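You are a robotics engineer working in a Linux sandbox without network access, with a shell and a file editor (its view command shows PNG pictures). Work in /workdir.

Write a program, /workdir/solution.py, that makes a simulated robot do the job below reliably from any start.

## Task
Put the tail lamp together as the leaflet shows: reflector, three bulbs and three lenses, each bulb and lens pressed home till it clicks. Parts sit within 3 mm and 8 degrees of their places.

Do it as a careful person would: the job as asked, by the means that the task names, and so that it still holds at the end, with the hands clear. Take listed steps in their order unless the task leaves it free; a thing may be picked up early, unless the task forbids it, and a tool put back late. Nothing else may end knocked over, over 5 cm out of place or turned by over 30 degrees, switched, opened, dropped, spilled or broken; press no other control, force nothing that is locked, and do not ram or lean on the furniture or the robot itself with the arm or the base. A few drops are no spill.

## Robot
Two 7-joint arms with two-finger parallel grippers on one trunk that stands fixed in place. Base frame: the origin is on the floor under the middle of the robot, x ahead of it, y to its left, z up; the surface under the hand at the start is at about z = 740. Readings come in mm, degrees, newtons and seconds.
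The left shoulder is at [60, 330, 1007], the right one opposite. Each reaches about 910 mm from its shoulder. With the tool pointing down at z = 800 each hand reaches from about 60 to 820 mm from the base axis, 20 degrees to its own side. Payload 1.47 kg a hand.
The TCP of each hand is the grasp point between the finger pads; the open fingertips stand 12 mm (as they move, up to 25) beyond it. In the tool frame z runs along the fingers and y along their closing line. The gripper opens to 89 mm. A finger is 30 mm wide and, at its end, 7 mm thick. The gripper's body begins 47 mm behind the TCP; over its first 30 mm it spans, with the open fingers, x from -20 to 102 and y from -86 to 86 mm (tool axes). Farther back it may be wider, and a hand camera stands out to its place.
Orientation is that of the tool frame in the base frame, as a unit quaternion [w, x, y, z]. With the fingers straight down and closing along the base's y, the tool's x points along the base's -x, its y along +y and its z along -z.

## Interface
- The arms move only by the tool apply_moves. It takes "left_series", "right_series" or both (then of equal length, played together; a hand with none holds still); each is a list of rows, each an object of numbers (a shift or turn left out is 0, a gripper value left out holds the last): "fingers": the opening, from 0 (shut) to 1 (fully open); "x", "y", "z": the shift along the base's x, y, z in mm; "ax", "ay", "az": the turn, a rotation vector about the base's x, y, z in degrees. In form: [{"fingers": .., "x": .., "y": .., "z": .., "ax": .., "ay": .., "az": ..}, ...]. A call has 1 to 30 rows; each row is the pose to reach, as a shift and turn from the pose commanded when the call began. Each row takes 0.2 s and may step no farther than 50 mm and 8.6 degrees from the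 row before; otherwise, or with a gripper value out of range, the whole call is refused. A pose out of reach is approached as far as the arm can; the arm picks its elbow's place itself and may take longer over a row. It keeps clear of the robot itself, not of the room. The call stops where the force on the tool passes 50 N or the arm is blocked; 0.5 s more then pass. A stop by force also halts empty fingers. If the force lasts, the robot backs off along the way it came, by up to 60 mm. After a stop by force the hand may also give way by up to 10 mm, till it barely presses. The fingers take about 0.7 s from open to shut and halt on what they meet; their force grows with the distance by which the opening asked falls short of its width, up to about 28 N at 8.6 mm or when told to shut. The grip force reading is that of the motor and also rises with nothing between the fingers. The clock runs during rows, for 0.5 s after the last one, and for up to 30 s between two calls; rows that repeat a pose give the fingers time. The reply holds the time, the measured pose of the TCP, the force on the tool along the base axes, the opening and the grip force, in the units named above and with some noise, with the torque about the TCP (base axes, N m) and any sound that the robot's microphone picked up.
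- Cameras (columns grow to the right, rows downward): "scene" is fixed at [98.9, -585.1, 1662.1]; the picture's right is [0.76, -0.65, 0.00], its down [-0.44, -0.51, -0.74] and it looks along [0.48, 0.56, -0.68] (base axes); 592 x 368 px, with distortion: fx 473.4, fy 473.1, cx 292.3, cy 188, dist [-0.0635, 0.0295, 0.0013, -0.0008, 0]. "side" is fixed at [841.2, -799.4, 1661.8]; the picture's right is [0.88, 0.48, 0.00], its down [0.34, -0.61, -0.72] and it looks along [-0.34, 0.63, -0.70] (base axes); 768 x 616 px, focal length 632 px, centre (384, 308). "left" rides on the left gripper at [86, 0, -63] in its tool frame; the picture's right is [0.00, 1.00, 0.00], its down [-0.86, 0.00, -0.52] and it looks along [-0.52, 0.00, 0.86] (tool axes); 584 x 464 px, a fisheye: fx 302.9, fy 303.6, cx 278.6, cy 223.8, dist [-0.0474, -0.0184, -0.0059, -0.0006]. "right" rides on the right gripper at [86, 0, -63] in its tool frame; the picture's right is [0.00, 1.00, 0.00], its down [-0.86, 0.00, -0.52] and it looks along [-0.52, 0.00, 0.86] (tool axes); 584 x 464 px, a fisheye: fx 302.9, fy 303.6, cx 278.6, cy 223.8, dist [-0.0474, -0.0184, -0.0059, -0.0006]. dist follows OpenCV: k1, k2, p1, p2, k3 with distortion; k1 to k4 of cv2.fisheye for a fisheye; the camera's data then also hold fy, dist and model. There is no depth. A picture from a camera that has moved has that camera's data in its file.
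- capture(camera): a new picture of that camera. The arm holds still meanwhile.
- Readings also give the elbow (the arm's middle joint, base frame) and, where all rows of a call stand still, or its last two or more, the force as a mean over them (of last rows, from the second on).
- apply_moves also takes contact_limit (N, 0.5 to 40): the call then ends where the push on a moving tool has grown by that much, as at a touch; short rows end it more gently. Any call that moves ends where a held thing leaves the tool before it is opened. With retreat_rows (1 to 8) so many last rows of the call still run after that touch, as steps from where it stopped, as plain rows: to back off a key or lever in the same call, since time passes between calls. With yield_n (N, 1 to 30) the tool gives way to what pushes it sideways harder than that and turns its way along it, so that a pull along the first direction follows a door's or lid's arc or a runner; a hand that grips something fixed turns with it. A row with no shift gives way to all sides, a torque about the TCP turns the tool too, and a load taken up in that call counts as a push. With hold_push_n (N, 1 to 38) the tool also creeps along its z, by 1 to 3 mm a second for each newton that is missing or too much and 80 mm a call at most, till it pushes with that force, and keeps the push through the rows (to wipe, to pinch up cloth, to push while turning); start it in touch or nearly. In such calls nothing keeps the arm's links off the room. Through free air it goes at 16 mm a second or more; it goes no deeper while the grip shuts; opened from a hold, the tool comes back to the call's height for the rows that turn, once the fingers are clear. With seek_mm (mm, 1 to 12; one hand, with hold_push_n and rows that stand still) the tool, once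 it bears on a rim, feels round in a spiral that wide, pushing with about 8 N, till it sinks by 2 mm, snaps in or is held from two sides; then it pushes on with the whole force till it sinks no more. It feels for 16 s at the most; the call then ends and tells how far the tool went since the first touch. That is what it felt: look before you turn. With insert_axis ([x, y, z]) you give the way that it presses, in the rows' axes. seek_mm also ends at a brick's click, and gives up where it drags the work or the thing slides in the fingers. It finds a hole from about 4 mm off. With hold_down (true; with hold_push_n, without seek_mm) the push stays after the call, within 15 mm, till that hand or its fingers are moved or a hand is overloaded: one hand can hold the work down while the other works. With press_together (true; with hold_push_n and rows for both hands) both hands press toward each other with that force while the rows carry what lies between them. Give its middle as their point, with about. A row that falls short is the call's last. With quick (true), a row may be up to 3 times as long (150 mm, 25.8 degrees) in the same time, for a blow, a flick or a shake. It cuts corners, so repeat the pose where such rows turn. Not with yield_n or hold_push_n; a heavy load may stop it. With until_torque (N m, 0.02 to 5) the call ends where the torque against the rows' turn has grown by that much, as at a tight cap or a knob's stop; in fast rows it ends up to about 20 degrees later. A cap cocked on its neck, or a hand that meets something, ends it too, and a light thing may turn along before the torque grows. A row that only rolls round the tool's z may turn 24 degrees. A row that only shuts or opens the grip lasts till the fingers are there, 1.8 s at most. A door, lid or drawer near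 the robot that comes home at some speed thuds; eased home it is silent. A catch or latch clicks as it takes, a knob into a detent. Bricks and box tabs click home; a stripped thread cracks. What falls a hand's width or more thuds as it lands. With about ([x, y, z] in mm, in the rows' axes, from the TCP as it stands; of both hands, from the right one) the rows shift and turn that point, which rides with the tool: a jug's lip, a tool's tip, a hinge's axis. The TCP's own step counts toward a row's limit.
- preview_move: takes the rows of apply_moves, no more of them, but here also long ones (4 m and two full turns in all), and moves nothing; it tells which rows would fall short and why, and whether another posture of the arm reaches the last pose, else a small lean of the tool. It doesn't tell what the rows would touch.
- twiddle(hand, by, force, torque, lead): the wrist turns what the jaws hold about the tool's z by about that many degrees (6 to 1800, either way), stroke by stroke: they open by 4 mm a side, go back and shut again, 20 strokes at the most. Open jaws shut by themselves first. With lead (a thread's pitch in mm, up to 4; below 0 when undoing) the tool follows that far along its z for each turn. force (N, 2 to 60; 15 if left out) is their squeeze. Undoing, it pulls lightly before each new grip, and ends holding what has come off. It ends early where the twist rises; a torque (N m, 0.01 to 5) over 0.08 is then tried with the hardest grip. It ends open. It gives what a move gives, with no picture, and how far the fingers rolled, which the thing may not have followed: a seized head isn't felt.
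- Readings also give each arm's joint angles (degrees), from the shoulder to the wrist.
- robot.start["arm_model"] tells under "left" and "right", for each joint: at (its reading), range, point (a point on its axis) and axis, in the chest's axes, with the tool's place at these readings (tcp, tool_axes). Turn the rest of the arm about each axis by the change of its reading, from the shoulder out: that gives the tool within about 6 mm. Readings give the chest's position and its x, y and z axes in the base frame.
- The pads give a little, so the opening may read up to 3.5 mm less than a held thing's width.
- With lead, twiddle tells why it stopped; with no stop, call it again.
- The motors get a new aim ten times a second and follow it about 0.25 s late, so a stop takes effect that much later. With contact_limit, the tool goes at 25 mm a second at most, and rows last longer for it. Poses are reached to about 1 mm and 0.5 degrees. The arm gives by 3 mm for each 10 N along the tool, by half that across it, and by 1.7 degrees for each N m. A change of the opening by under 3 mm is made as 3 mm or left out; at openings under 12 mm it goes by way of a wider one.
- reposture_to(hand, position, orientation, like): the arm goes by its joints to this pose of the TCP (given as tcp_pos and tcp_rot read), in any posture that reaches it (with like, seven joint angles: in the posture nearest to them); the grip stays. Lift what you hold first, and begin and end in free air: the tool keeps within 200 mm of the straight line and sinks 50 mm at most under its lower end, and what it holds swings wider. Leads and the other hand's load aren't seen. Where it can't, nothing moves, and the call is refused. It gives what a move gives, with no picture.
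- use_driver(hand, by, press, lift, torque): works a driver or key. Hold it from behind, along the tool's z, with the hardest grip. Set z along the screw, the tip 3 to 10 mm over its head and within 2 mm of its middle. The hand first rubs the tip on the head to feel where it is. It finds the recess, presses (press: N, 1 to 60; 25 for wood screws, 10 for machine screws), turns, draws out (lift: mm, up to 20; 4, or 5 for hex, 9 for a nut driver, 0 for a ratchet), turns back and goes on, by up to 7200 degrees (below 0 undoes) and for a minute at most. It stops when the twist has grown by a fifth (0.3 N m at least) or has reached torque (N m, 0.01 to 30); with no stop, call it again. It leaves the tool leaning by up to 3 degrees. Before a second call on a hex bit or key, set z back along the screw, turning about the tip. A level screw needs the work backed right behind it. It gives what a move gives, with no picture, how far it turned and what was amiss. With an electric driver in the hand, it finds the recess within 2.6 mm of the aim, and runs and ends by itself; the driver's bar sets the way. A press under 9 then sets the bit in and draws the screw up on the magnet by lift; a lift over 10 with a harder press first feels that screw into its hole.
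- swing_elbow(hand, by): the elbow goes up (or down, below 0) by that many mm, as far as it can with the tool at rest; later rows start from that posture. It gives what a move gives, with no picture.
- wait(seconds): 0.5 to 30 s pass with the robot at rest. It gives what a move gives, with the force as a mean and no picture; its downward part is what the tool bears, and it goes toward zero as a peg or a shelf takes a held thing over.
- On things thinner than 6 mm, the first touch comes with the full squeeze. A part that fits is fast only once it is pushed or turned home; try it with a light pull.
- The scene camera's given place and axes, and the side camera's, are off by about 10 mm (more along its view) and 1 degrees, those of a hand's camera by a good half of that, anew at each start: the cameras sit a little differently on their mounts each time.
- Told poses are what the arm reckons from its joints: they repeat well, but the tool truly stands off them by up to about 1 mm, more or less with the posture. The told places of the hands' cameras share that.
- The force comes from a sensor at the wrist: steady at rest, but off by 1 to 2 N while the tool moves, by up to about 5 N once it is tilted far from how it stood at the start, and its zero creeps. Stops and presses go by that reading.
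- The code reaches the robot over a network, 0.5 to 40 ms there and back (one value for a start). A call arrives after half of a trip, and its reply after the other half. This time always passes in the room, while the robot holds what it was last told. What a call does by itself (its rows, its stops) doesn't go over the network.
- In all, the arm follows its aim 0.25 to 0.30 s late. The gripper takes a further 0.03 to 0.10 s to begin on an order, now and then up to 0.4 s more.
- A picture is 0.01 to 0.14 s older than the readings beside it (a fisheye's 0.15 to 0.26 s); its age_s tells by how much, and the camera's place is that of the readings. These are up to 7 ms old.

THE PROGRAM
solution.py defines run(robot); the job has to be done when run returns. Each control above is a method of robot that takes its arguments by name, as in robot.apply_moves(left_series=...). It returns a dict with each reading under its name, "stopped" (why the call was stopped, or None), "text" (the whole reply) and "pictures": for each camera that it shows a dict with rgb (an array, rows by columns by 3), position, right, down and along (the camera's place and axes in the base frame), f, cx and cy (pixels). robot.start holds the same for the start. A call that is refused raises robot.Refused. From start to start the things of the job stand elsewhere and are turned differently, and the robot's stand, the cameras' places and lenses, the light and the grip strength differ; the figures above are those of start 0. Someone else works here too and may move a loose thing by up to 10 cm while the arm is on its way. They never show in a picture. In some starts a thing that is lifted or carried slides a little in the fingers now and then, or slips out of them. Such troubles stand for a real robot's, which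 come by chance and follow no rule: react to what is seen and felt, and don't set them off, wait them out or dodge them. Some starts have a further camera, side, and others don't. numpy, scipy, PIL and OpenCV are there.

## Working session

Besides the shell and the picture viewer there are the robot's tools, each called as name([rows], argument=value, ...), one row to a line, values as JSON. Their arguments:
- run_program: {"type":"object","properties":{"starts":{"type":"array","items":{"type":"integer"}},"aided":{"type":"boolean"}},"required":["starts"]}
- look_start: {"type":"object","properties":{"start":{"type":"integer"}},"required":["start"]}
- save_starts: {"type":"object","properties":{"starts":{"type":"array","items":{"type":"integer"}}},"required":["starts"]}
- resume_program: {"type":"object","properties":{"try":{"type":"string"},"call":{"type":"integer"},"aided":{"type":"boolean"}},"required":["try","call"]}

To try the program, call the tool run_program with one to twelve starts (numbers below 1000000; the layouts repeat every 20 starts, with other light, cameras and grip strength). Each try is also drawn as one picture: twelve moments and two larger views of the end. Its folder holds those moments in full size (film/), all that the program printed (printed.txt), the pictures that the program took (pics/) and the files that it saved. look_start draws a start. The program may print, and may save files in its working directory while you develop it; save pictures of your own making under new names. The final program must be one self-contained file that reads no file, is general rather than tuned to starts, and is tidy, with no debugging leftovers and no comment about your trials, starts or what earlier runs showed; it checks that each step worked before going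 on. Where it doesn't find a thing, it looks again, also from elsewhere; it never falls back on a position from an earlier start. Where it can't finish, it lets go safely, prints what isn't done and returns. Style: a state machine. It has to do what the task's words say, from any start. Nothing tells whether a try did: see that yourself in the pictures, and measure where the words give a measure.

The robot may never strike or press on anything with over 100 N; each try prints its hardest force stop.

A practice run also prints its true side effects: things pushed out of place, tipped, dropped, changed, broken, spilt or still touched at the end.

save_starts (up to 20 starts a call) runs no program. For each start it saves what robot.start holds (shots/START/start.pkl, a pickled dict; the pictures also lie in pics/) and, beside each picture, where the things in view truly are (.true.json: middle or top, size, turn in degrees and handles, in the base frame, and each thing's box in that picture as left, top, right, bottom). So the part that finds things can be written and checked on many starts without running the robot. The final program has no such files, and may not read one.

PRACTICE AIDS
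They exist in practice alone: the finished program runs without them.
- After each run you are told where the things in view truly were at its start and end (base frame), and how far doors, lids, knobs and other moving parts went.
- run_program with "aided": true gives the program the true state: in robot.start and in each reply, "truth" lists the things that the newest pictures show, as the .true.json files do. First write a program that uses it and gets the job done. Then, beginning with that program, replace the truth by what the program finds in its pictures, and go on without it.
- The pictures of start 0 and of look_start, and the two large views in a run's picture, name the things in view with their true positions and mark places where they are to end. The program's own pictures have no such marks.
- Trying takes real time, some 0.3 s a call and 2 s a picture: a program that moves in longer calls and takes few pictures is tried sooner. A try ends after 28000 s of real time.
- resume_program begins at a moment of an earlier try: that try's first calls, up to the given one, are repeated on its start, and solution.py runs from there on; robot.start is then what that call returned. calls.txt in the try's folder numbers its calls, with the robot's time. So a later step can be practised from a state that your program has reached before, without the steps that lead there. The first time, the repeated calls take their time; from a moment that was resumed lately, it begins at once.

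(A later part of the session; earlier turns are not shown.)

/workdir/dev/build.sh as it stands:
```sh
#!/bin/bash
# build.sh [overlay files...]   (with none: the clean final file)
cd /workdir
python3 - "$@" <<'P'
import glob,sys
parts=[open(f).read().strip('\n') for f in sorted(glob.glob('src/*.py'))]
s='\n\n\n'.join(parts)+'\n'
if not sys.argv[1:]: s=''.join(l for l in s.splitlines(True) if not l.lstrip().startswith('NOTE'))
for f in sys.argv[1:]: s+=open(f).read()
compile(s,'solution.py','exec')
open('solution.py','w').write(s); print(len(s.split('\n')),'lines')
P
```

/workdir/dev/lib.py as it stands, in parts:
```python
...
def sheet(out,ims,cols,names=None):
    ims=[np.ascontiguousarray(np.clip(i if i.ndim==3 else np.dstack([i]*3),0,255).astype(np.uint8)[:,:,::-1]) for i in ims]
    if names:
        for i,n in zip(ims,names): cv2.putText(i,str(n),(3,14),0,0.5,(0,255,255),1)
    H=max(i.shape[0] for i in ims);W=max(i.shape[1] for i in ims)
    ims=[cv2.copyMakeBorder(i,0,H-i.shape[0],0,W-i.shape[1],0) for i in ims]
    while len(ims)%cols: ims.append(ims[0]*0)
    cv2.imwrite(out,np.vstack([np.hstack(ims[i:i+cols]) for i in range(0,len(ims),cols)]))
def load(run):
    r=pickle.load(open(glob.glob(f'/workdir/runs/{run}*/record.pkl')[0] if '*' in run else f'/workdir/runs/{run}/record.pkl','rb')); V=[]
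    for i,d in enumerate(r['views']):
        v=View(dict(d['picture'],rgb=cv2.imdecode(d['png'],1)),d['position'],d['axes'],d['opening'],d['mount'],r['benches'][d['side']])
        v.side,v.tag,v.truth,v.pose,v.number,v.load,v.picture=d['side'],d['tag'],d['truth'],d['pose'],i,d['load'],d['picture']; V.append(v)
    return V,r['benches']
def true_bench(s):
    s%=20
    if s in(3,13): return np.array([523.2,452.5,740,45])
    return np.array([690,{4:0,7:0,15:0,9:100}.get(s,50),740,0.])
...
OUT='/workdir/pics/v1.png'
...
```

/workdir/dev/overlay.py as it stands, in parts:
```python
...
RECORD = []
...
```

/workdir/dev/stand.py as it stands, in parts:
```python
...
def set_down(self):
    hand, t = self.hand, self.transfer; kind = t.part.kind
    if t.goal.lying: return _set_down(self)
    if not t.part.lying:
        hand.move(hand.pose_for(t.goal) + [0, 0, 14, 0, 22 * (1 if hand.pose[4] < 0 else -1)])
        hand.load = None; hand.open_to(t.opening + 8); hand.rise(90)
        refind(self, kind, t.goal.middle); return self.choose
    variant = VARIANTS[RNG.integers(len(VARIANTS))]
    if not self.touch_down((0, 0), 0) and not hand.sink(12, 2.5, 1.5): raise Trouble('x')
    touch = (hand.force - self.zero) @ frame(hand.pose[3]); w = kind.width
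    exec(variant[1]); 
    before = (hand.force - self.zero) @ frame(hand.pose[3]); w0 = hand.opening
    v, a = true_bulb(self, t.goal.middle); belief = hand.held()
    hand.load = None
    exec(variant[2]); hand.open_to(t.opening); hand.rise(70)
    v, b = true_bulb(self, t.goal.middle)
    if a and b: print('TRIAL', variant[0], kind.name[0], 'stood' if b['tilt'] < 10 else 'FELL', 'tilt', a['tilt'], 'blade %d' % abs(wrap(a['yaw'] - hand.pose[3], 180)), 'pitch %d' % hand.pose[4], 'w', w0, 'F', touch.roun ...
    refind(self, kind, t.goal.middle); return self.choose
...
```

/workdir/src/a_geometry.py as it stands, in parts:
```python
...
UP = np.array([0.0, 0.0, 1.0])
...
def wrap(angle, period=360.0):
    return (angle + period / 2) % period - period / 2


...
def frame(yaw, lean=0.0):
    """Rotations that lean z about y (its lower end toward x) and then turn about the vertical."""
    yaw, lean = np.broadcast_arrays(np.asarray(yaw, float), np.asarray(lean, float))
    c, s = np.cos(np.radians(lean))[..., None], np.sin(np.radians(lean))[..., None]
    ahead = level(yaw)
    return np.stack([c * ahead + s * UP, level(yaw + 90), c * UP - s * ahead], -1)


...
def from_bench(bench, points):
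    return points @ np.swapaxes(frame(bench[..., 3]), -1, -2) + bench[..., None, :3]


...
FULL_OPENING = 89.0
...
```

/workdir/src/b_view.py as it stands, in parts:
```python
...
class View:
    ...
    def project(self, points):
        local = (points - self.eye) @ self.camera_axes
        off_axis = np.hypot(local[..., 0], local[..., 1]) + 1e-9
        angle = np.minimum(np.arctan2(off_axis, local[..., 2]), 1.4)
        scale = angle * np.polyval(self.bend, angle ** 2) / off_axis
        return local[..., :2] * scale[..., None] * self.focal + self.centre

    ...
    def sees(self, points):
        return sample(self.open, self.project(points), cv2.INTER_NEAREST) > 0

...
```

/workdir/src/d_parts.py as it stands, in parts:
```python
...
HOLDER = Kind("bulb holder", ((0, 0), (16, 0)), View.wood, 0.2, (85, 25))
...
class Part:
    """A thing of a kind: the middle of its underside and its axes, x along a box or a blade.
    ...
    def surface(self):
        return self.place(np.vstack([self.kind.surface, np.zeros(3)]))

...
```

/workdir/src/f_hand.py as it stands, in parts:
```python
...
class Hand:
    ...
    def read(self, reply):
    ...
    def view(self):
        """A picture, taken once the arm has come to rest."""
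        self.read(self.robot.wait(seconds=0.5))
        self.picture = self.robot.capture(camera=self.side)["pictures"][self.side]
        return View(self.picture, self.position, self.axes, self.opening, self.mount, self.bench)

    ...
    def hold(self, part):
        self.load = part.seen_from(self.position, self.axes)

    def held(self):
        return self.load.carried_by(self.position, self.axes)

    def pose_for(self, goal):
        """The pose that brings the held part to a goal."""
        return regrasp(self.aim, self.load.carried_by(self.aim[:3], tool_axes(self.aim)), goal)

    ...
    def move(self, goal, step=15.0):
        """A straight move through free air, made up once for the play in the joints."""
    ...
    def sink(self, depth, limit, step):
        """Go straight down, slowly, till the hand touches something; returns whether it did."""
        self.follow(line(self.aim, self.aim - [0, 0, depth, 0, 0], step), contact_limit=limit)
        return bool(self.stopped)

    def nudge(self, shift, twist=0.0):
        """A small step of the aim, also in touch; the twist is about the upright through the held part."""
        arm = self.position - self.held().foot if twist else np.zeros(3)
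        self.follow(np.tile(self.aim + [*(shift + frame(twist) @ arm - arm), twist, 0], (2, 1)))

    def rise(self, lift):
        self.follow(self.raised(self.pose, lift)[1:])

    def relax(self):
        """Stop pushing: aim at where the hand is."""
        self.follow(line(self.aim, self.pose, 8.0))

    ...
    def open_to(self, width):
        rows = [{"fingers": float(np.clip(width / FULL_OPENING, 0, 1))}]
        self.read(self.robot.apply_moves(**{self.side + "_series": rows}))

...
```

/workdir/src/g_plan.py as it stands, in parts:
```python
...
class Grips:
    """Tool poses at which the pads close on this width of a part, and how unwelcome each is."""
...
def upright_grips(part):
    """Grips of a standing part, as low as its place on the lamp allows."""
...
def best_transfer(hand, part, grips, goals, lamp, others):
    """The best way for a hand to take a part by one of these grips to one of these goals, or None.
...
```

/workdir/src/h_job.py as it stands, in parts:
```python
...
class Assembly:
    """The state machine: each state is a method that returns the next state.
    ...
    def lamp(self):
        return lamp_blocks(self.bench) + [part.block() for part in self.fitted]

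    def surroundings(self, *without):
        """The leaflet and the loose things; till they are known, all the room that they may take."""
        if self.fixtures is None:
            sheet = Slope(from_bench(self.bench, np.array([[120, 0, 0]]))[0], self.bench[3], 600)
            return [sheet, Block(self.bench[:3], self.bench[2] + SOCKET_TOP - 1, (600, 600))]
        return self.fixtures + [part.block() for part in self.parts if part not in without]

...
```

run_program(starts=[0,1,2,3,5,6,8,9], aided=true)

```text
start 0: the program ran to its end; ended at 1345 s after 894 calls; force stops 0; side effects: none; picture: runs/022_start0/film.png
truly, at the start (base frame, mm): reflector bowl middle [594.0, 38.0, 748.0], turned -175.0 degrees; stop lamp bulb middle [656.0, -214.0, 758.0], turned 91.0 degrees; tail lamp lens middle [686.0, 278.0, 765.0], turned 72.0 degrees; indicator bulb middle [548.0, 71.0, 755.0], turned 94.0 degrees; indicator bulb middle [701.0, -158.0, 755.0], turned 4.0 degrees; indicator lens middle [771.0, -104.0, 765.0], turned 17.0 degrees; indicator lens middle [780.0, -236.0, 765.0], turned 130.0 degrees; bulb holder middle [585.0, -120.0, 748.0], turned -90.0 degrees
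truly, at the end (base frame, mm): reflector bowl middle [594.0, 38.0, 748.0], turned -175.0 degrees; stop lamp bulb middle [656.0, -214.0, 758.0], turned 91.0 degrees; tail lamp lens middle [686.0, 278.0, 765.0], turned 72.0 degrees; indicator bulb middle [615.0, 365.0, 747.0], turned -11.0 degrees; indicator bulb middle [701.0, -158.0, 755.0], turned 4.0 degrees; indicator lens middle [771.0, -104.0, 765.0], turned 17.0 degrees; indicator lens middle [780.0, -236.0, 765.0], turned 130.0 degrees; bright drive sprocket middle [720.0, -515.0, 757.0], turned -90.0 degrees; sprocket board middle [720.0, -515.0, 747.0], turned -90.0 degrees; bulb holder middle [585.0, -120.0, 748.0], turned -90.0 degrees; door middle [51.0, 572.0, 999.0], turned to 0.0 degrees (shut 0.0, open 100.0)
truly, parts that move: door turns from 0 (shut) to 100 (open) degrees: 0 at the start, 0 to 0 on the way, 0 at the end
inspect: the indicator bulb is no longer where it was
set_down: lost
Not done: the reflector isn't fitted.
Not done: the stop bulb isn't fitted.
Not done: the indicator bulb isn't fitted.
Not done: the indicator bulb isn't fitted.
Not done: the tail lens isn't fitted.
Not done: the indicator lens isn't fitted.
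Not done: the indicator lens isn't fitted.
calls 894 views 175 real 1513

start 1: the program ran to its end; ended at 1319 s after 882 calls; force stops 0; side effects: none; picture: runs/022_start1/film.png
truly, at the start (base frame, mm): reflector bowl middle [587.0, 57.0, 748.0], turned -99.0 degrees; stop lamp bulb middle [675.0, -155.0, 758.0], turned 92.0 degrees; tail lamp lens middle [611.0, 248.0, 765.0], turned 153.0 degrees; indicator bulb middle [769.0, 42.0, 755.0], turned -30.0 degrees; indicator bulb middle [745.0, -148.0, 755.0], turned 140.0 degrees; indicator lens middle [686.0, -218.0, 765.0], turned -108.0 degrees; indicator lens middle [567.0, 141.0, 765.0], turned -65.0 degrees; bright drive sprocket middle [720.0, -515.0, 757.0], turned -90.0 degrees; distance tube middle [660.0, -855.0, 762.0], turned -90.0 degrees; sprocket board middle [720.0, -515.0, 747.0], turned -90.0 degrees
truly, at the end (base frame, mm): reflector bowl middle [587.0, 57.0, 748.0], turned -99.0 degrees; stop lamp bulb middle [720.0, 289.0, 758.0], turned 4.0 degrees; tail lamp lens middle [611.0, 248.0, 765.0], turned 153.0 degrees; indicator bulb middle [749.0, 360.0, 756.0], turned 45.0 degrees; indicator bulb middle [681.0, 341.0, 747.0], turned 0.0 degrees; indicator lens middle [686.0, -218.0, 765.0], turned -108.0 degrees; indicator lens middle [567.0, 141.0, 765.0], turned -65.0 degrees; bright drive sprocket middle [720.0, -515.0, 757.0], turned -90.0 degrees; sprocket board middle [720.0, -515.0, 747.0], turned -90.0 degrees; bulb holder middle [585.0, -120.0, 748.0], turned -90.0 degrees; door middle [51.0, 572.0, 999.0], turned to 0.0 degrees (shut 0.0, open 100.0)
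truly, parts that move: door turns from 0 (shut) to 100 (open) degrees: 0 at the start, 0 to 0 on the way, 0 at the end
Not done: the reflector isn't fitted.
Not done: the stop bulb isn't fitted.
Not done: the indicator bulb isn't fitted.
Not done: the indicator bulb isn't fitted.
Not done: the tail lens isn't fitted.
Not done: the indicator lens isn't fitted.
Not done: the indicator lens isn't fitted.
calls 882 views 167 real 1458

start 2: the program ran to its end; ended at 597 s after 434 calls; force stops 0; side effects: none; picture: runs/022_start2/film.png
truly, at the start (base frame, mm): reflector bowl middle [711.0, 257.0, 748.0], turned 87.0 degrees; stop lamp bulb middle [773.0, -60.0, 758.0], turned 178.0 degrees; tail lamp lens middle [636.0, 359.0, 765.0], turned -69.0 degrees; indicator bulb middle [640.0, -138.0, 755.0], turned -159.0 degrees; indicator bulb middle [538.0, -145.0, 755.0], turned -156.0 degrees; indicator lens middle [752.0, -177.0, 765.0], turned -48.0 degrees; indicator lens middle [568.0, 133.0, 765.0], turned -126.0 degrees; bright drive sprocket middle [720.0, -515.0, 757.0], turned -90.0 degrees; sprocket board middle [720.0, -515.0, 747.0], turned -90.0 degrees
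truly, at the end (base frame, mm): reflector bowl middle [711.0, 257.0, 748.0], turned 87.0 degrees; stop lamp bulb middle [600.0, 253.0, 750.0], turned 167.0 degrees; tail lamp lens middle [636.0, 359.0, 765.0], turned -69.0 degrees; indicator bulb middle [581.0, 40.0, 756.0], turned -93.0 degrees; indicator bulb middle [670.0, -231.0, 755.0], turned 161.0 degrees; indicator lens middle [752.0, -177.0, 765.0], turned -48.0 degrees; indicator lens middle [568.0, 133.0, 765.0], turned -126.0 degrees; bulb holder middle [585.0, -120.0, 748.0], turned -90.0 degrees; lamp leaflet middle [945.0, -25.0, 873.0], turned -103.0 degrees; door middle [51.0, 572.0, 999.0], turned to 0.0 degrees (shut 0.0, open 100.0)
truly, parts that move: door turns from 0 (shut) to 100 (open) degrees: 0 at the start, 0 to 0 on the way, 0 at the end
carry: it found no way there; nothing moved
set_down: row 1 steps farther than a row can; nothing moved
recover: row 1 steps farther than a row can; nothing moved
recover: row 1 steps farther than a row can; nothing moved
recover: row 1 steps farther than a row can; nothing moved
recover: row 1 steps farther than a row can; nothing moved
recover: row 1 steps farther than a row can; nothing moved
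recover: row 1 steps farther than a row can; nothing moved
recover: row 1 steps farther than a row can; nothing moved
recover: row 1 steps farther than a row can; nothing moved
recover: row 1 steps farther than a row can; nothing moved
recover: row 1 steps farther than a row can; nothing moved
recover: row 1 steps farther than a row can; nothing moved
recover: row 1 steps farther than a row can; nothing moved
recover: row 1 steps farther than a row can; nothing moved
recover: row 1 steps farther than a row can; nothing moved
recover: row 1 steps farther than a row can; nothing moved
recover: row 1 steps farther than a row can; nothing moved
Not done: the reflector isn't fitted.
Not done: the stop bulb isn't fitted.
Not done: the indicator bulb isn't fitted.
Not done: the indicator bulb isn't fitted.
Not done: the tail lens isn't fitted.
Not done: the indicator lens isn't fitted.
Not done: the indicator lens isn't fitted.
calls 416 views 84 real 744

start 3: the program ran to its end; ended at 1342 s after 912 calls; force stops 0; side effects: none; picture: runs/022_start3/film.png
truly, at the start (base frame, mm): reflector bowl middle [339.0, 554.0, 748.0], turned -17.0 degrees; stop lamp bulb middle [435.0, 427.0, 758.0], turned 50.0 degrees; tail lamp lens middle [248.0, 710.0, 765.0], turned -28.0 degrees; indicator bulb middle [662.0, 453.0, 755.0], turned 82.0 degrees; indicator bulb middle [406.0, 394.0, 755.0], turned 152.0 degrees; indicator lens middle [815.0, 434.0, 765.0], turned 133.0 degrees; indicator lens middle [671.0, 305.0, 765.0], turned -84.0 degrees; lamp leaflet middle [654.0, 707.0, 873.0], turned -37.0 degrees; bulb holder middle [569.0, 258.0, 748.0], turned -45.0 degrees
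truly, at the end (base frame, mm): reflector bowl middle [339.0, 554.0, 748.0], turned -17.0 degrees; stop lamp bulb middle [441.0, 371.0, 749.0], turned -132.0 degrees; tail lamp lens middle [248.0, 710.0, 765.0], turned -28.0 degrees; indicator bulb middle [348.0, 644.0, 755.0], turned 8.0 degrees; indicator bulb middle [263.0, 602.0, 755.0], turned -113.0 degrees; indicator lens middle [815.0, 434.0, 765.0], turned 133.0 degrees; indicator lens middle [671.0, 305.0, 765.0], turned -84.0 degrees; lamp leaflet middle [654.0, 707.0, 873.0], turned -37.0 degrees; bulb holder middle [569.0, 258.0, 748.0], turned -45.0 degrees
set_down: lost
inspect: there is no place from which to look at the stop bulb
set_down: lost
Not done: the reflector isn't fitted.
Not done: the stop bulb isn't fitted.
Not done: the indicator bulb isn't fitted.
Not done: the indicator bulb isn't fitted.
Not done: the tail lens isn't fitted.
Not done: the indicator lens isn't fitted.
Not done: the indicator lens isn't fitted.
calls 912 views 186 real 1482

start 5: the program ran to its end; ended at 1376 s after 902 calls; force stops 0; side effects: none; picture: runs/022_start5/film.png
truly, at the start (base frame, mm): reflector bowl middle [693.0, 270.0, 748.0], turned 151.0 degrees; stop lamp bulb middle [600.0, 8.0, 758.0], turned -51.0 degrees; tail lamp lens middle [606.0, 280.0, 765.0], turned 88.0 degrees; indicator bulb middle [797.0, -89.0, 755.0], turned -155.0 degrees; indicator bulb middle [740.0, -216.0, 755.0], turned 178.0 degrees; indicator lens middle [608.0, 64.0, 765.0], turned -86.0 degrees; indicator lens middle [679.0, -194.0, 765.0], turned -163.0 degrees; distance tube middle [660.0, -855.0, 762.0], turned -90.0 degrees; bright drive sprocket middle [720.0, -515.0,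 757.0], turned -90.0 degrees; sprocket board middle [720.0, -515.0, 747.0], turned -90.0 degrees; bulb holder middle [585.0, -120.0, 748.0], turned -90.0 degrees
truly, at the end (base frame, mm): reflector bowl middle [693.0, 270.0, 748.0], turned 151.0 degrees; stop lamp bulb middle [773.0, 318.0, 750.0], turned -53.0 degrees; tail lamp lens middle [606.0, 280.0, 765.0], turned 88.0 degrees; indicator bulb middle [579.0, 160.0, 755.0], turned 52.0 degrees; indicator bulb middle [691.0, 361.0, 755.0], turned -74.0 degrees; indicator lens middle [608.0, 64.0, 765.0], turned -86.0 degrees; indicator lens middle [679.0, -194.0, 765.0], turned -163.0 degrees; bright drive sprocket middle [720.0, -515.0, 757.0], turned -90.0 degrees; sprocket board middle [720.0, -515.0, 747.0], turned -90.0 degrees; bulb holder middle [585.0, -120.0, 748.0], turned -90.0 degrees; door middle [51.0, 572.0, 999.0], turned to 0.0 degrees (shut 0.0, open 100.0)
truly, parts that move: door turns from 0 (shut) to 100 (open) degrees: 0 at the start, 0 to 0 on the way, 0 at the end
set_down: lost
Not done: the reflector isn't fitted.
Not done: the stop bulb isn't fitted.
Not done: the indicator bulb isn't fitted.
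Not done: the indicator bulb isn't fitted.
Not done: the tail lens isn't fitted.
Not done: the indicator lens isn't fitted.
Not done: the indicator lens isn't fitted.
calls 902 views 172 real 1469

start 6: the program ran to its end; ended at 1344 s after 909 calls; force stops 0; side effects: none; picture: runs/022_start6/film.png
truly, at the start (base frame, mm): reflector bowl middle [592.0, 116.0, 748.0], turned -53.0 degrees; stop lamp bulb middle [660.0, -197.0, 758.0], turned 62.0 degrees; tail lamp lens middle [707.0, 308.0, 765.0], turned 59.0 degrees; indicator bulb middle [548.0, -16.0, 755.0], turned -109.0 degrees; indicator bulb middle [659.0, -153.0, 755.0], turned 20.0 degrees; indicator lens middle [730.0, -168.0, 765.0], turned 10.0 degrees; indicator lens middle [767.0, -45.0, 765.0], turned -28.0 degrees; bulb holder middle [585.0, -120.0, 748.0], turned -90.0 degrees
truly, at the end (base frame, mm): reflector bowl middle [592.0, 116.0, 748.0], turned -53.0 degrees; stop lamp bulb middle [601.0, 239.0, 759.0], turned 159.0 degrees; tail lamp lens middle [707.0, 308.0, 765.0], turned 59.0 degrees; indicator bulb middle [549.0, -5.0, 747.0], turned -121.0 degrees; indicator bulb middle [670.0, -231.0, 755.0], turned 52.0 degrees; indicator lens middle [730.0, -168.0, 765.0], turned 10.0 degrees; indicator lens middle [767.0, -45.0, 765.0], turned -28.0 degrees; bright drive sprocket middle [720.0, -515.0, 757.0], turned -90.0 degrees; sprocket board middle [720.0, -515.0, 747.0], turned -90.0 degrees; bulb holder middle [585.0, -120.0, 748.0], turned -90.0 degrees; door middle [51.0, 572.0, 999.0], turned to 0.0 degrees (shut 0.0, open 100.0)
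truly, parts that move: door turns from 0 (shut) to 100 (open) degrees: 0 at the start, 0 to 0 on the way, 0 at the end
carry: it found no way there; nothing moved
carry: it found no way there; nothing moved
carry: it found no way there; nothing moved
carry: it found no way there; nothing moved
carry: it found no way there; nothing moved
carry: it found no way there; nothing moved
carry: it found no way there; nothing moved
carry: it found no way there; nothing moved
carry: it found no way there; nothing moved
Not done: the reflector isn't fitted.
Not done: the stop bulb isn't fitted.
Not done: the indicator bulb isn't fitted.
Not done: the indicator bulb isn't fitted.
Not done: the tail lens isn't fitted.
Not done: the indicator lens isn't fitted.
Not done: the indicator lens isn't fitted.
calls 900 views 167 real 1478

start 8: the program ran to its end; ended at 137 s after 95 calls; force stops 0; side effects: none; picture: runs/022_start8/film.png
truly, at the start (base frame, mm): reflector bowl middle [771.0, 274.0, 748.0], turned 161.0 degrees; stop lamp bulb middle [594.0, 65.0, 758.0], turned 132.0 degrees; tail lamp lens middle [664.0, 276.0, 765.0], turned 135.0 degrees; indicator bulb middle [764.0, -91.0, 755.0], turned -124.0 degrees; indicator bulb middle [750.0, -239.0, 755.0], turned 3.0 degrees; indicator lens middle [602.0, -263.0, 765.0], turned -15.0 degrees; indicator lens middle [721.0, -176.0, 765.0], turned 8.0 degrees; bulb holder middle [585.0, -120.0, 748.0], turned -90.0 degrees
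truly, at the end (base frame, mm): reflector bowl middle [771.0, 274.0, 748.0], turned 161.0 degrees; stop lamp bulb middle [594.0, 65.0, 758.0], turned 132.0 degrees; tail lamp lens middle [664.0, 276.0, 765.0], turned 135.0 degrees; indicator bulb middle [764.0, -91.0, 755.0], turned -124.0 degrees; indicator bulb middle [622.0, 109.0, 747.0], turned 44.0 degrees; indicator lens middle [602.0, -263.0, 765.0], turned -15.0 degrees; indicator lens middle [721.0, -176.0, 765.0], turned 8.0 degrees; bulb holder middle [585.0, -120.0, 748.0], turned -90.0 degrees; lamp leaflet middle [974.0, 87.0, 873.0], turned -89.0 degrees; door middle [51.0, 572.0, 999.0], turned to 0.0 degrees (shut 0.0, open 100.0)
truly, parts that move: door turns from 0 (shut) to 100 (open) degrees: 0 at the start, 0 to 0 on the way, 0 at the end
set_down: row 1 steps farther than a row can; nothing moved
recover: row 1 steps farther than a row can; nothing moved
recover: row 1 steps farther than a row can; nothing moved
recover: row 1 steps farther than a row can; nothing moved
recover: row 1 steps farther than a row can; nothing moved
recover: row 1 steps farther than a row can; nothing moved
recover: row 1 steps farther than a row can; nothing moved
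recover: row 1 steps farther than a row can; nothing moved
recover: row 1 steps farther than a row can; nothing moved
recover: row 1 steps farther than a row can; nothing moved
recover: row 1 steps farther than a row can; nothing moved
recover: row 1 steps farther than a row can; nothing moved
recover: row 1 steps farther than a row can; nothing moved
recover: row 1 steps farther than a row can; nothing moved
recover: row 1 steps farther than a row can; nothing moved
recover: row 1 steps farther than a row can; nothing moved
recover: row 1 steps farther than a row can; nothing moved
Not done: the reflector isn't fitted.
Not done: the stop bulb isn't fitted.
Not done: the indicator bulb isn't fitted.
Not done: the indicator bulb isn't fitted.
Not done: the tail lens isn't fitted.
Not done: the indicator lens isn't fitted.
Not done: the indicator lens isn't fitted.
calls 78 views 22 real 260

start 9: the program ran to its end; ended at 617 s after 431 calls; force stops 0; side effects: none; picture: runs/022_start9/film.png
truly, at the start (base frame, mm): reflector bowl middle [752.0, 344.0, 748.0], turned 158.0 degrees; stop lamp bulb middle [581.0, 325.0, 758.0], turned 171.0 degrees; tail lamp lens middle [609.0, 423.0, 765.0], turned 31.0 degrees; indicator bulb middle [567.0, 91.0, 755.0], turned 33.0 degrees; indicator bulb middle [653.0, -117.0, 755.0], turned -144.0 degrees; indicator lens middle [774.0, 226.0, 765.0], turned 149.0 degrees; indicator lens middle [584.0, 195.0, 765.0], turned -84.0 degrees; bulb holder middle [585.0, -70.0, 748.0], turned -90.0 degrees
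truly, at the end (base frame, mm): reflector bowl middle [752.0, 344.0, 748.0], turned 158.0 degrees; stop lamp bulb middle [759.0, -150.0, 750.0], turned 44.0 degrees; tail lamp lens middle [609.0, 423.0, 765.0], turned 31.0 degrees; indicator bulb middle [680.0, -182.0, 755.0], turned 79.0 degrees; indicator bulb middle [660.0, 309.0, 755.0], turned 162.0 degrees; indicator lens middle [774.0, 226.0, 765.0], turned 149.0 degrees; indicator lens middle [584.0, 195.0, 765.0], turned -84.0 degrees; bulb holder middle [585.0, -70.0, 748.0], turned -90.0 degrees; flange nut middle [865.0, -385.0, 746.0], turned -90.0 degrees; bright drive sprocket middle [720.0, -465.0, 757.0], turned -90.0 degrees; sprocket board middle [720.0, -465.0, 747.0], turned -90.0 degrees; lamp leaflet middle [962.0, 177.0, 873.0], turned -101.0 degrees
set_down: row 1 steps farther than a row can; nothing moved
recover: row 1 steps farther than a row can; nothing moved
recover: row 1 steps farther than a row can; nothing moved
recover: row 1 steps farther than a row can; nothing moved
recover: row 1 steps farther than a row can; nothing moved
recover: row 1 steps farther than a row can; nothing moved
recover: row 1 steps farther than a row can; nothing moved
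recover: row 1 steps farther than a row can; nothing moved
recover: row 1 steps farther than a row can; nothing moved
recover: row 1 steps farther than a row can; nothing moved
recover: row 1 steps farther than a row can; nothing moved
recover: row 1 steps farther than a row can; nothing moved
recover: row 1 steps farther than a row can; nothing moved
recover: row 1 steps farther than a row can; nothing moved
recover: row 1 steps farther than a row can; nothing moved
recover: row 1 steps farther than a row can; nothing moved
recover: row 1 steps farther than a row can; nothing moved
Not done: the reflector isn't fitted.
Not done: the stop bulb isn't fitted.
Not done: the indicator bulb isn't fitted.
Not done: the indicator bulb isn't fitted.
Not done: the tail lens isn't fitted.
Not done: the indicator lens isn't fitted.
Not done: the indicator lens isn't fitted.
calls 414 views 84 real 719
```

```bash
cd /workdir && cat runs/022_*/trials.txt | sort -k2,2 -k3,3 -k4,4 | sed 's/TRIAL //; s/  */ /g; s/\[ /[/g'; for s in 8 9; do echo; grep -n -B7 -m1 ">> recover" runs/022_start$s/log.txt | cut -c1-220; done; grep -B6 -A3 ">> recover" runs/022_start6/log.txt | cut -c1-220 | head -24
```

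```text
cage i FELL tilt 0 blade 41 pitch 42 w 14.9 F [0.1 -0. -0.1] [-0.1 0. -0.1] off [-0.4 0.9 0.1] went [27. 25. -9.]
cage i FELL tilt 1 blade 43 pitch 37 w 14.8 F [-0. 0.2 0.5] [0.2 0.3 0.4] off [-0.1 0. 1.8] went [8. -10. -9.]
cage i FELL tilt 1 blade 79 pitch 35 w 14.8 F [0.1 0.3 0.6] [-0.1 -0.2 0.3] off [-0.6 0.3 0.8] went [-19. -1. -9.]
cage i stood tilt 1 blade 78 pitch 34 w 14.8 F [-0.1 -0.4 0.1] [-0.2 -0.5 0. ] off [-0.3 -0.4 2.5] went [-1. -0. -1.]
cage i stood tilt 2 blade 22 pitch -56 w 14.3 F [0.1 0. 0.6] [-0.1 0.1 0.5] off [0.1 -0.1 0.5] went [0. 0. -1.]
cage s FELL tilt 1 blade 68 pitch 37 w 19.7 F [-0.1 0. 0.6] [0.2 0.3 0.6] off [0.9 0.5 -0.2] went [-19. 4. -9.]
cage s FELL tilt 2 blade 65 pitch 43 w 19.2 F [0.1 0. 0.5] [0.1 -0.3 0.4] off [0.8 0.2 -2.6] went [22. 14. -9.]
cage s FELL tilt 2 blade 67 pitch 43 w 19.6 F [0.1 0.2 0.2] [0.2 0.1 0.1] off [1.5 -0.5 -2.8] went [26. -5. -9.]
cage s FELL tilt 2 blade 69 pitch 43 w 19.6 F [-0.1 0.5 0.3] [-0.2 0.4 0.3] off [0.7 -0.1 -0.3] went [-17. 3. -9.]
cage s stood tilt 0 blade 63 pitch 37 w 19.6 F [-0.3 0.2 0.4] [-0.4 -0. 0.4] off [0.8 0.1 -0.2] went [0. 0. -1.]
plain i FELL tilt 1 blade 41 pitch -56 w 14.9 F [0. 0. 0.5] [-0.3 -0.2 0.3] off [0. -0.6 1.3] went [-20. 6. -9.]
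plain i FELL tilt 1 blade 78 pitch 33 w 14.8 F [-0.4 -0.1 0.5] [-0.2 -0.1 0.6] off [-0.8 -0.5 2. ] went [17. 2. -9.]
plain i FELL tilt 2 blade 23 pitch -57 w 13.9 F [0. -0.1 0.5] [0.1 0.1 0.3] off [-1.1 -0.3 -1.7] went [8. 15. -9.]
plain i FELL tilt 2 blade 79 pitch 33 w 14.8 F [-0.1 -0.2 0.6] [-0.2 -0.1 0.5] off [-1. -1.1 1.7] went [18. 2. -9.]
plain i stood tilt 1 blade 15 pitch -44 w 14.5 F [-0.1 0.2 1.1] [0.1 -0.2 0.7] off [-0.4 -0.5 0.7] went [0. 0. 0.]
plain i stood tilt 1 blade 22 pitch 32 w 14.7 F [0.4 0.3 0.8] [0.5 0.2 0.7] off [1.3 -0.4 -1.1] went [0. 0. -1.]
plain i stood tilt 1 blade 26 pitch -51 w 14.4 F [-0.3 0.3 0.5] [-0.2 0.3 0. ] off [-0.4 -0.6 0.9] went [-0. 1. 0.]
plain i stood tilt 1 blade 67 pitch -51 w 14.3 F [0.2 -0.1 0.1] [0.1 -0.3 0.2] off [-0. -0.7 1.9] went [1. 1. -1.]
plain i stood tilt 1 blade 78 pitch 39 w 14.8 F [0.2 0. 0.4] [0.2 -0.1 0.2] off [0.2 0.4 0.3] went [0. 0. -1.]
plain i stood tilt 3 blade 41 pitch -54 w 14.8 F [-0.4 -0.1 0.9] [-0.4 -0. 0.6] off [0.4 0.1 4.3] went [-1. 0. -1.]
plain i stood tilt 3 blade 42 pitch -54 w 14.8 F [0.1 -0.1 0.3] [0.1 0.1 0.1] off [-0.8 0. -0.6] went [-0. 1. -1.]
plain s FELL tilt 1 blade 22 pitch 43 w 19.6 F [0.1 0.2 0.3] [0. 0. 0.2] off [0.9 0. -0.2] went [14. -21. -9.]
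plain s stood tilt 0 blade 23 pitch -52 w 19.7 F [0.4 0.2 0.5] [-0.1 0.1 0.2] off [-0.4 -0.5 -1.2] went [0. 0. -1.]
settle i FELL tilt 0 blade 23 pitch -62 w 14.8 F [-0.4 0. 1.3] [-0. -0.6 2.7] off [1.3 0.3 2.7] went [-10. 17. -8.]
settle i stood tilt 0 blade 48 pitch 42 w 14.8 F [0. -0.3 0.7] [0.1 0.1 2.8] off [0.9 -0.7 -1. ] went [0. 0. 0.]
settle s FELL tilt 18 blade 63 pitch -58 w 18.9 F [0.3 -0. 0.7] [0.3 -0.1 1.1] off [-6.8 -1.2 -1.2] went [-18. 4. -8.]
settle s stood tilt 0 blade 69 pitch 37 w 19.7 F [0. 0. 0.5] [-0.1 0.2 1.9] off [-1.3 -1. -0.8] went [0. 0. 1.]
slow i FELL tilt 1 blade 26 pitch -61 w 14.8 F [0.2 0. 0.8] [0.4 -0. 0.7] off [0.8 0.7 3.3] went [-5. 17. -9.]
slow i FELL tilt 1 blade 67 pitch 41 w 14.9 F [-0.1 0. 0.2] [-0.5 0.2 0.4] off [0. 0.6 -0.1] went [-18. -1. -9.]
slow i FELL tilt 1 blade 68 pitch -57 w 13.9 F [-0.1 -0.2 0.8] [-0.1 -0.1 0.6] off [-1.6 0. -1.7] went [17. 0. -9.]
slow i FELL tilt 1 blade 73 pitch 35 w 14.8 F [0. 0. 0.1] [-0.1 -0. -0.2] off [-1.2 -0.4 1.9] went [18. 3. -9.]
slow i FELL tilt 1 blade 78 pitch 34 w 14.8 F [-0.1 -0.2 0.7] [-0.2 -0.1 0.6] off [-0.7 -0.5 1.7] went [17. 2. -9.]
slow i stood tilt 1 blade 16 pitch 32 w 14.7 F [0.3 0.2 0.3] [0.2 0.2 0.2] off [1.7 0.4 -0.2] went [0. -1. -1.]
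slow i stood tilt 2 blade 67 pitch -52 w 13.9 F [-0.2 -0.2 0.9] [-0.6 -0. 1.1] off [-0.8 -1.2 -0.7] went [-1. 0. -1.]
slow i stood tilt 3 blade 23 pitch -55 w 14.3 F [-0. 0.1 0.6] [-0. 0.1 0.6] off [0.8 -0.2 1.5] went [0. 0. -1.]
slow s FELL tilt 1 blade 64 pitch 38 w 19.6 F [0.2 0.3 0.7] [-0. 0.1 0.4] off [1.5 0.4 -0. ] went [-20. -3. -9.]
slow s FELL tilt 2 blade 70 pitch -53 w 19.7 F [-0. 0.3 0.9] [0.4 0.2 0.6] off [-1.4 -0.3 -2.6] went [17. 0. -9.]

87-73 129.9 travel/carry r [ 749.1 -239.2  858.7] F [ 0.3  0.  -0.1] M [-0.02  0.05 -0.01] w 14.8 j [ 8 49  0 64 -3 63 32] 
88-74 131.4 swing_to/travel/carry r [577.9 150.2 859.4] F [ 0.1  0.  -0.2] M [-0.01  0.06  0.01] w 14.8 j [42 51  1 60 -1 64  6] 
89-75 132.9 travel/carry r [578.6 148.4 800.1] F [-0.1 -0.1 -0.1] M [0.01 0.   0.01] w 14.8 j [42 55  1 63 -2 57  6] 
90-76 133.8 move/carry r [578.5 148.6 800.4] F [-0.3  0.  -0.1] M [-0.01 -0.04  0.  ] w 14.8 j [42 55  1 63 -2 57  6] 
91->> set_down 76
92-77 135.0 move/set_down r [578.1 148.6 796.8] F [0.6 0.4 0.3] M [-0.07  0.07  0.01] w 14.8 j [42 74  1 28 -1 83  5] 
93-78 136.0 open_to/set_down r [578.3 148.4 797.9] F [0.7 0.5 0.4] M [-0.08  0.09  0.  ] w 34.8 j [42 74  1 28 -1 83  5] 
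94:>> recover 78

550-409 610.5 swing_to/travel/carry l [ 709.  -108.3  887.2] F [ 0.4 -0.3  0.8] M [ 0.08  0.11 -0.01] w 19.9 j [33 53  1 60  2 42 -5] 
551-410 612.1 travel/carry l [ 707.8 -108.4  808. ] F [ 0.5 -0.4  0.7] M [ 0.09  0.13 -0.02] w 19.9 j [33 58  1 64  1 33 -4] 
552-411 613.1 move/carry l [ 707.2 -107.8  807.5] F [ 0.7 -0.2  0.8] M [ 0.07  0.16 -0.03] w 19.9 j [33 58  1 64  1 33 -4] 
553->> set_down 411
554-412 614.3 move/set_down l [ 706.9 -106.9  803.4] F [ 0.7 -0.5  0. ] M [ 0.08  0.11 -0.01] w 19.9 j [34 78 -1 24  2 65 -4] 
555-413 615.5 nudge/move/set_down l [ 706.9 -106.8  801.6] F [ 0.6 -0.5  0.6] M [0.09 0.12 0.  ] w 19.9 j [34 78 -1 24  2 65 -4] 
556-414 616.5 open_to/set_down l [ 706.9 -106.8  801.6] F [ 0.6 -0.8  0.8] M [0.13 0.11 0.01] w 39.6 j [34 78 -1 24  2 65 -4] 
557:>> recover 414
210 capture 47
   # sight stop bulb [-0.04 -0.31  0.  ] -0.0 0.94
>> grip 210
211 341.2 open_to/grip l [602.8 336.1 771.5] F [-0.2  0.2 -0.1] M [-0.02 -0.05 -0.03] w 19.7 j [  6  27  -2 120 -58  30 -69] 
>> carry 211
212 342.9 travel/carry l [603.2 335.8 851.9] F [-0.2  0.  -0.4] M [ 0.03 -0.05 -0.02] w 19.7 j [  4  16   2 121 -48  37 -80] 
>> recover 212
213 343.9 rise/recover l [604.  335.8 870.7] F [-0.2  0.  -0.1] M [ 0.   -0.03 -0.02] w 19.7 j [  4  14   3 121 -46  39 -83] 
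>> carry 213
214 344.9 swing_to/travel/carry l [602.6 335.9 832.9] F [-0.1  0.1 -0.5] M [ 0.01 -0.05 -0.02] w 19.7 j [  5  18   1 122 -50  36 -78] 
--
257 capture 55
   # sight stop bulb [-0.11 -0.03  0.  ] 0.12 0.92
>> grip 257
258 408.6 open_to/grip l [602.6 336.  770.6] F [ 0.1 -0.4  0.3] M [0.02 0.   0.01] w 19.7 j [  6  27  -2 120 -58  30 -69] 
>> carry 258
259 410.3 travel/carry l [602.6 336.1 850.7] F [ 0.3 -0.5 -0.1] M [0.07 0.01 0.02] w 19.7 j [  4  16   2 122 -48  37 -80] 
>> recover 259
260 411.4 rise/recover l [602.5 336.1 871. ] F [ 0.3 -0.2 -0.1] M [0.02 0.01 0.  ] w 19.9 j [  4  14   3 121 -46  39 -83] 
>> carry 260
261 412.3 swing_to/travel/carry l [602.9 336.  833.2] F [ 0.3 -0.9  0.3] M [0.09 0.02 0.04] w 19.9 j [  4  18   2 122 -51  35 -78] 
--
304 capture 63
   # sight stop bulb [-0.34 -0.9   0.  ] -0.25 0.84
```

```bash
cd /workdir/dev && cat > t39.py <<'E'
from lib import *
R=[]
for run in ['022_start0','022_start1','022_start5','022_start6','022_start9']:
    V,B=load(run); b=true_bench(int(run.split('start')[1]))
    h=Part(HOLDER,from_bench(b,np.array([[-105,-170,0.]]))[0],frame(b[3]+90))
    for v in V:
        if v.sees(h.surface()).mean()>0.9: R.append((np.linalg.norm(v.eye-h.middle),v,h))
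R.sort(key=lambda r:r[0]); ims=[]
for d,v,h in R[:12:3]:
    px=v.project(h.surface()); c=px.mean(0); r=(px.max(0)-px.min(0)).max()/2*1.05; k=500/(2*r)
    ims.append(cv2.warpAffine(v.rgb,np.array([[k,0,250-k*c[0]],[0,k,200-k*c[1]]]),(500,400),flags=cv2.INTER_CUBIC))
sheet(OUT,ims,2)
E
python3 t39.py
```

```text
(no output)
```

View /workdir/pics/v1.png

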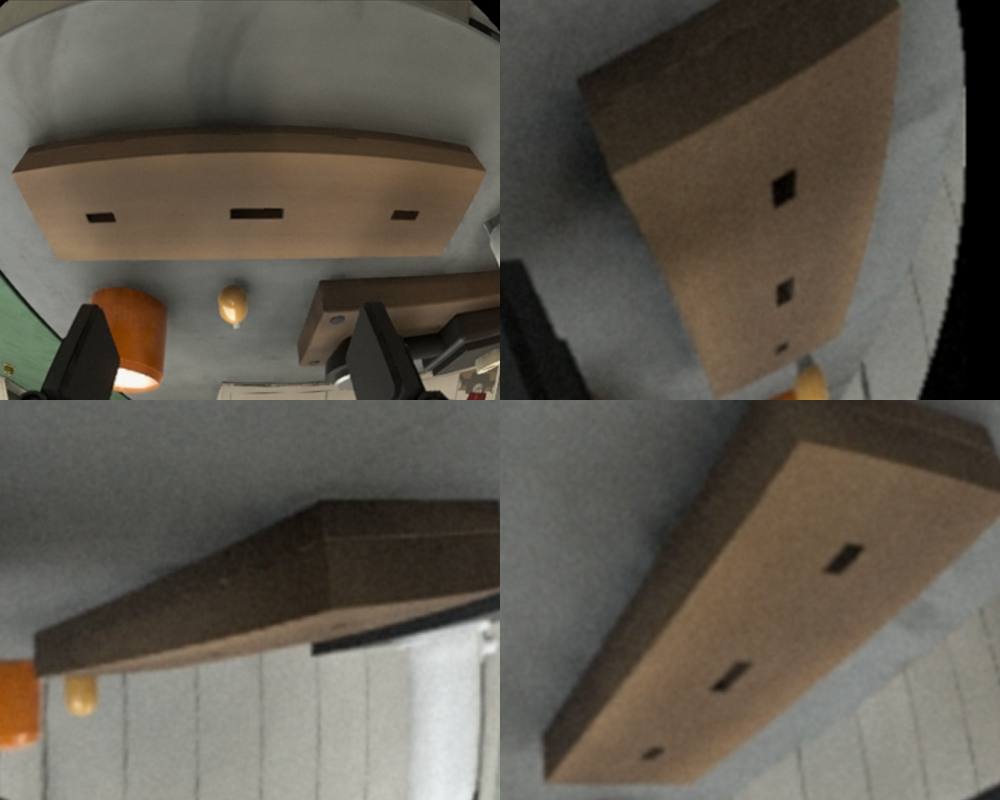

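```bash
cd /workdir && cat > dev/tip.py <<'E'

# ======== practice: at which tilt does a released bulb fall ========
VARIANTS = eval(open('/workdir/dev/tip.txt').read())
RNG = np.random.default_rng()
def true_bulb(job, point):
    v = job.hand.view()
    T = [t for t in PROXY.truth if 'bulb' in t['name'] and 'holder' not in t['name'] and np.linalg.norm(point[:2] - t['centre'][:2]) < 35]
    return v, min(T, key=lambda t: np.linalg.norm(point - t['centre']), default=None)
def fingers(hand, widths):
    hand.read(hand.robot.apply_moves(**{hand.side + '_series': [{'fingers': float(w / FULL_OPENING)} for w in widths]}))
def choose(self):
    self.setbacks = 0
    done = self.__dict__.setdefault('done', [])
    bulbs = [p for p in self.parts if p.kind.blade and not p.lying and not any(np.linalg.norm(p.foot - d) < 10 for d in done)]
    if not bulbs: return None
    part = self.part = bulbs[0]; done.append(part.foot.copy())
    T = [t for v in RECORD for t in v['truth'] or [] if 'bulb' in t['name'] and np.linalg.norm(part.foot[:2] - t['centre'][:2]) < 6]
    part.axes = frame(T[-1]['yaw'])
    self.variant = VARIANTS[RNG.integers(len(VARIANTS))]
    for pitches in self.variant[1]:
        g = upright_grips(part)[0]
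        keep = (np.abs(wrap(g.poses[:, 3] - part.yaw - 90, 180)) < 24) & np.isin(np.abs(g.poses[:, 4]), pitches)
        g = [Grips(g.poses[keep], g.width, g.costs[keep] + 0.1 * np.abs(wrap(g.poses[keep, 3] - part.yaw - 90, 180)))]
        self.transfer = max([best_transfer(h, part, g, [replace(part)], self.lamp(), self.surroundings(part)) for h in self.workers], key=merit_of)
        if self.transfer: return self.approach
    return self.choose
def carry(self):
    hand, t = self.hand, self.transfer; w = t.part.kind.width; sign = RNG.choice([-1, 1]); out = []
    for tilt in (0, 0.7, 1.4, 2.1, 2.8, 3.5, 4.5):
        if tilt: hand.open_to(0); hand.hold(t.part)
        home = hand.aim.copy(); p0 = hand.pose[4]
        goal = Part(t.part.kind, t.part.foot + 5 * UP, frame(hand.pose[3], sign * tilt) @ frame(-hand.pose[3]) @ t.part.axes)
        hand.move(home + [0, 0, 5, 0, 0]); hand.move(hand.pose_for(goal)); self.zero = hand.force
        hand.sink(8, 2.5, 1.5); exec(self.variant[2])
        real = hand.pose[4] - p0; f = (hand.force - self.zero)[2]; gap = hand.held().foot[2] - t.part.foot[2]
        hand.load = None; exec(self.variant[3]); hand.open_to(t.opening); hand.robot.wait(seconds=1)
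        v, b = true_bulb(self, t.part.middle)
        out.append('%.1f(F%.1f g%.1f)%s' % (real, f, gap, 'X' if not b or b['tilt'] > 5 else ''))
        if not b or b['tilt'] > 5: break
        hand.move(home)
    print('TIP', self.variant[0], t.part.kind.name[0], 'pitch %d' % hand.pose[4], *out, file=open('trials.txt', 'a'))
    hand.rise(80); hand.open_to(FULL_OPENING)
    return self.choose
Assembly.choose, Assembly.carry = choose, carry
E
cat > dev/tip.txt <<'E'
[('touch0', [[0, 5, 10], [15, 20, 25]], 'hand.relax()', ''),
 ('touch40', [[35, 40], [25, 30]], 'hand.relax()', ''),
 ('hover40', [[35, 40], [25, 30]], 'hand.relax(); hand.nudge(1.0 * UP)', ''),
 ('press40', [[35, 40], [25, 30]], 'hand.relax(); hand.nudge(-1.5 * UP)', '')]
E
dev/build.sh dev/overlay.py dev/tip.py
```

```text
1805 lines
```

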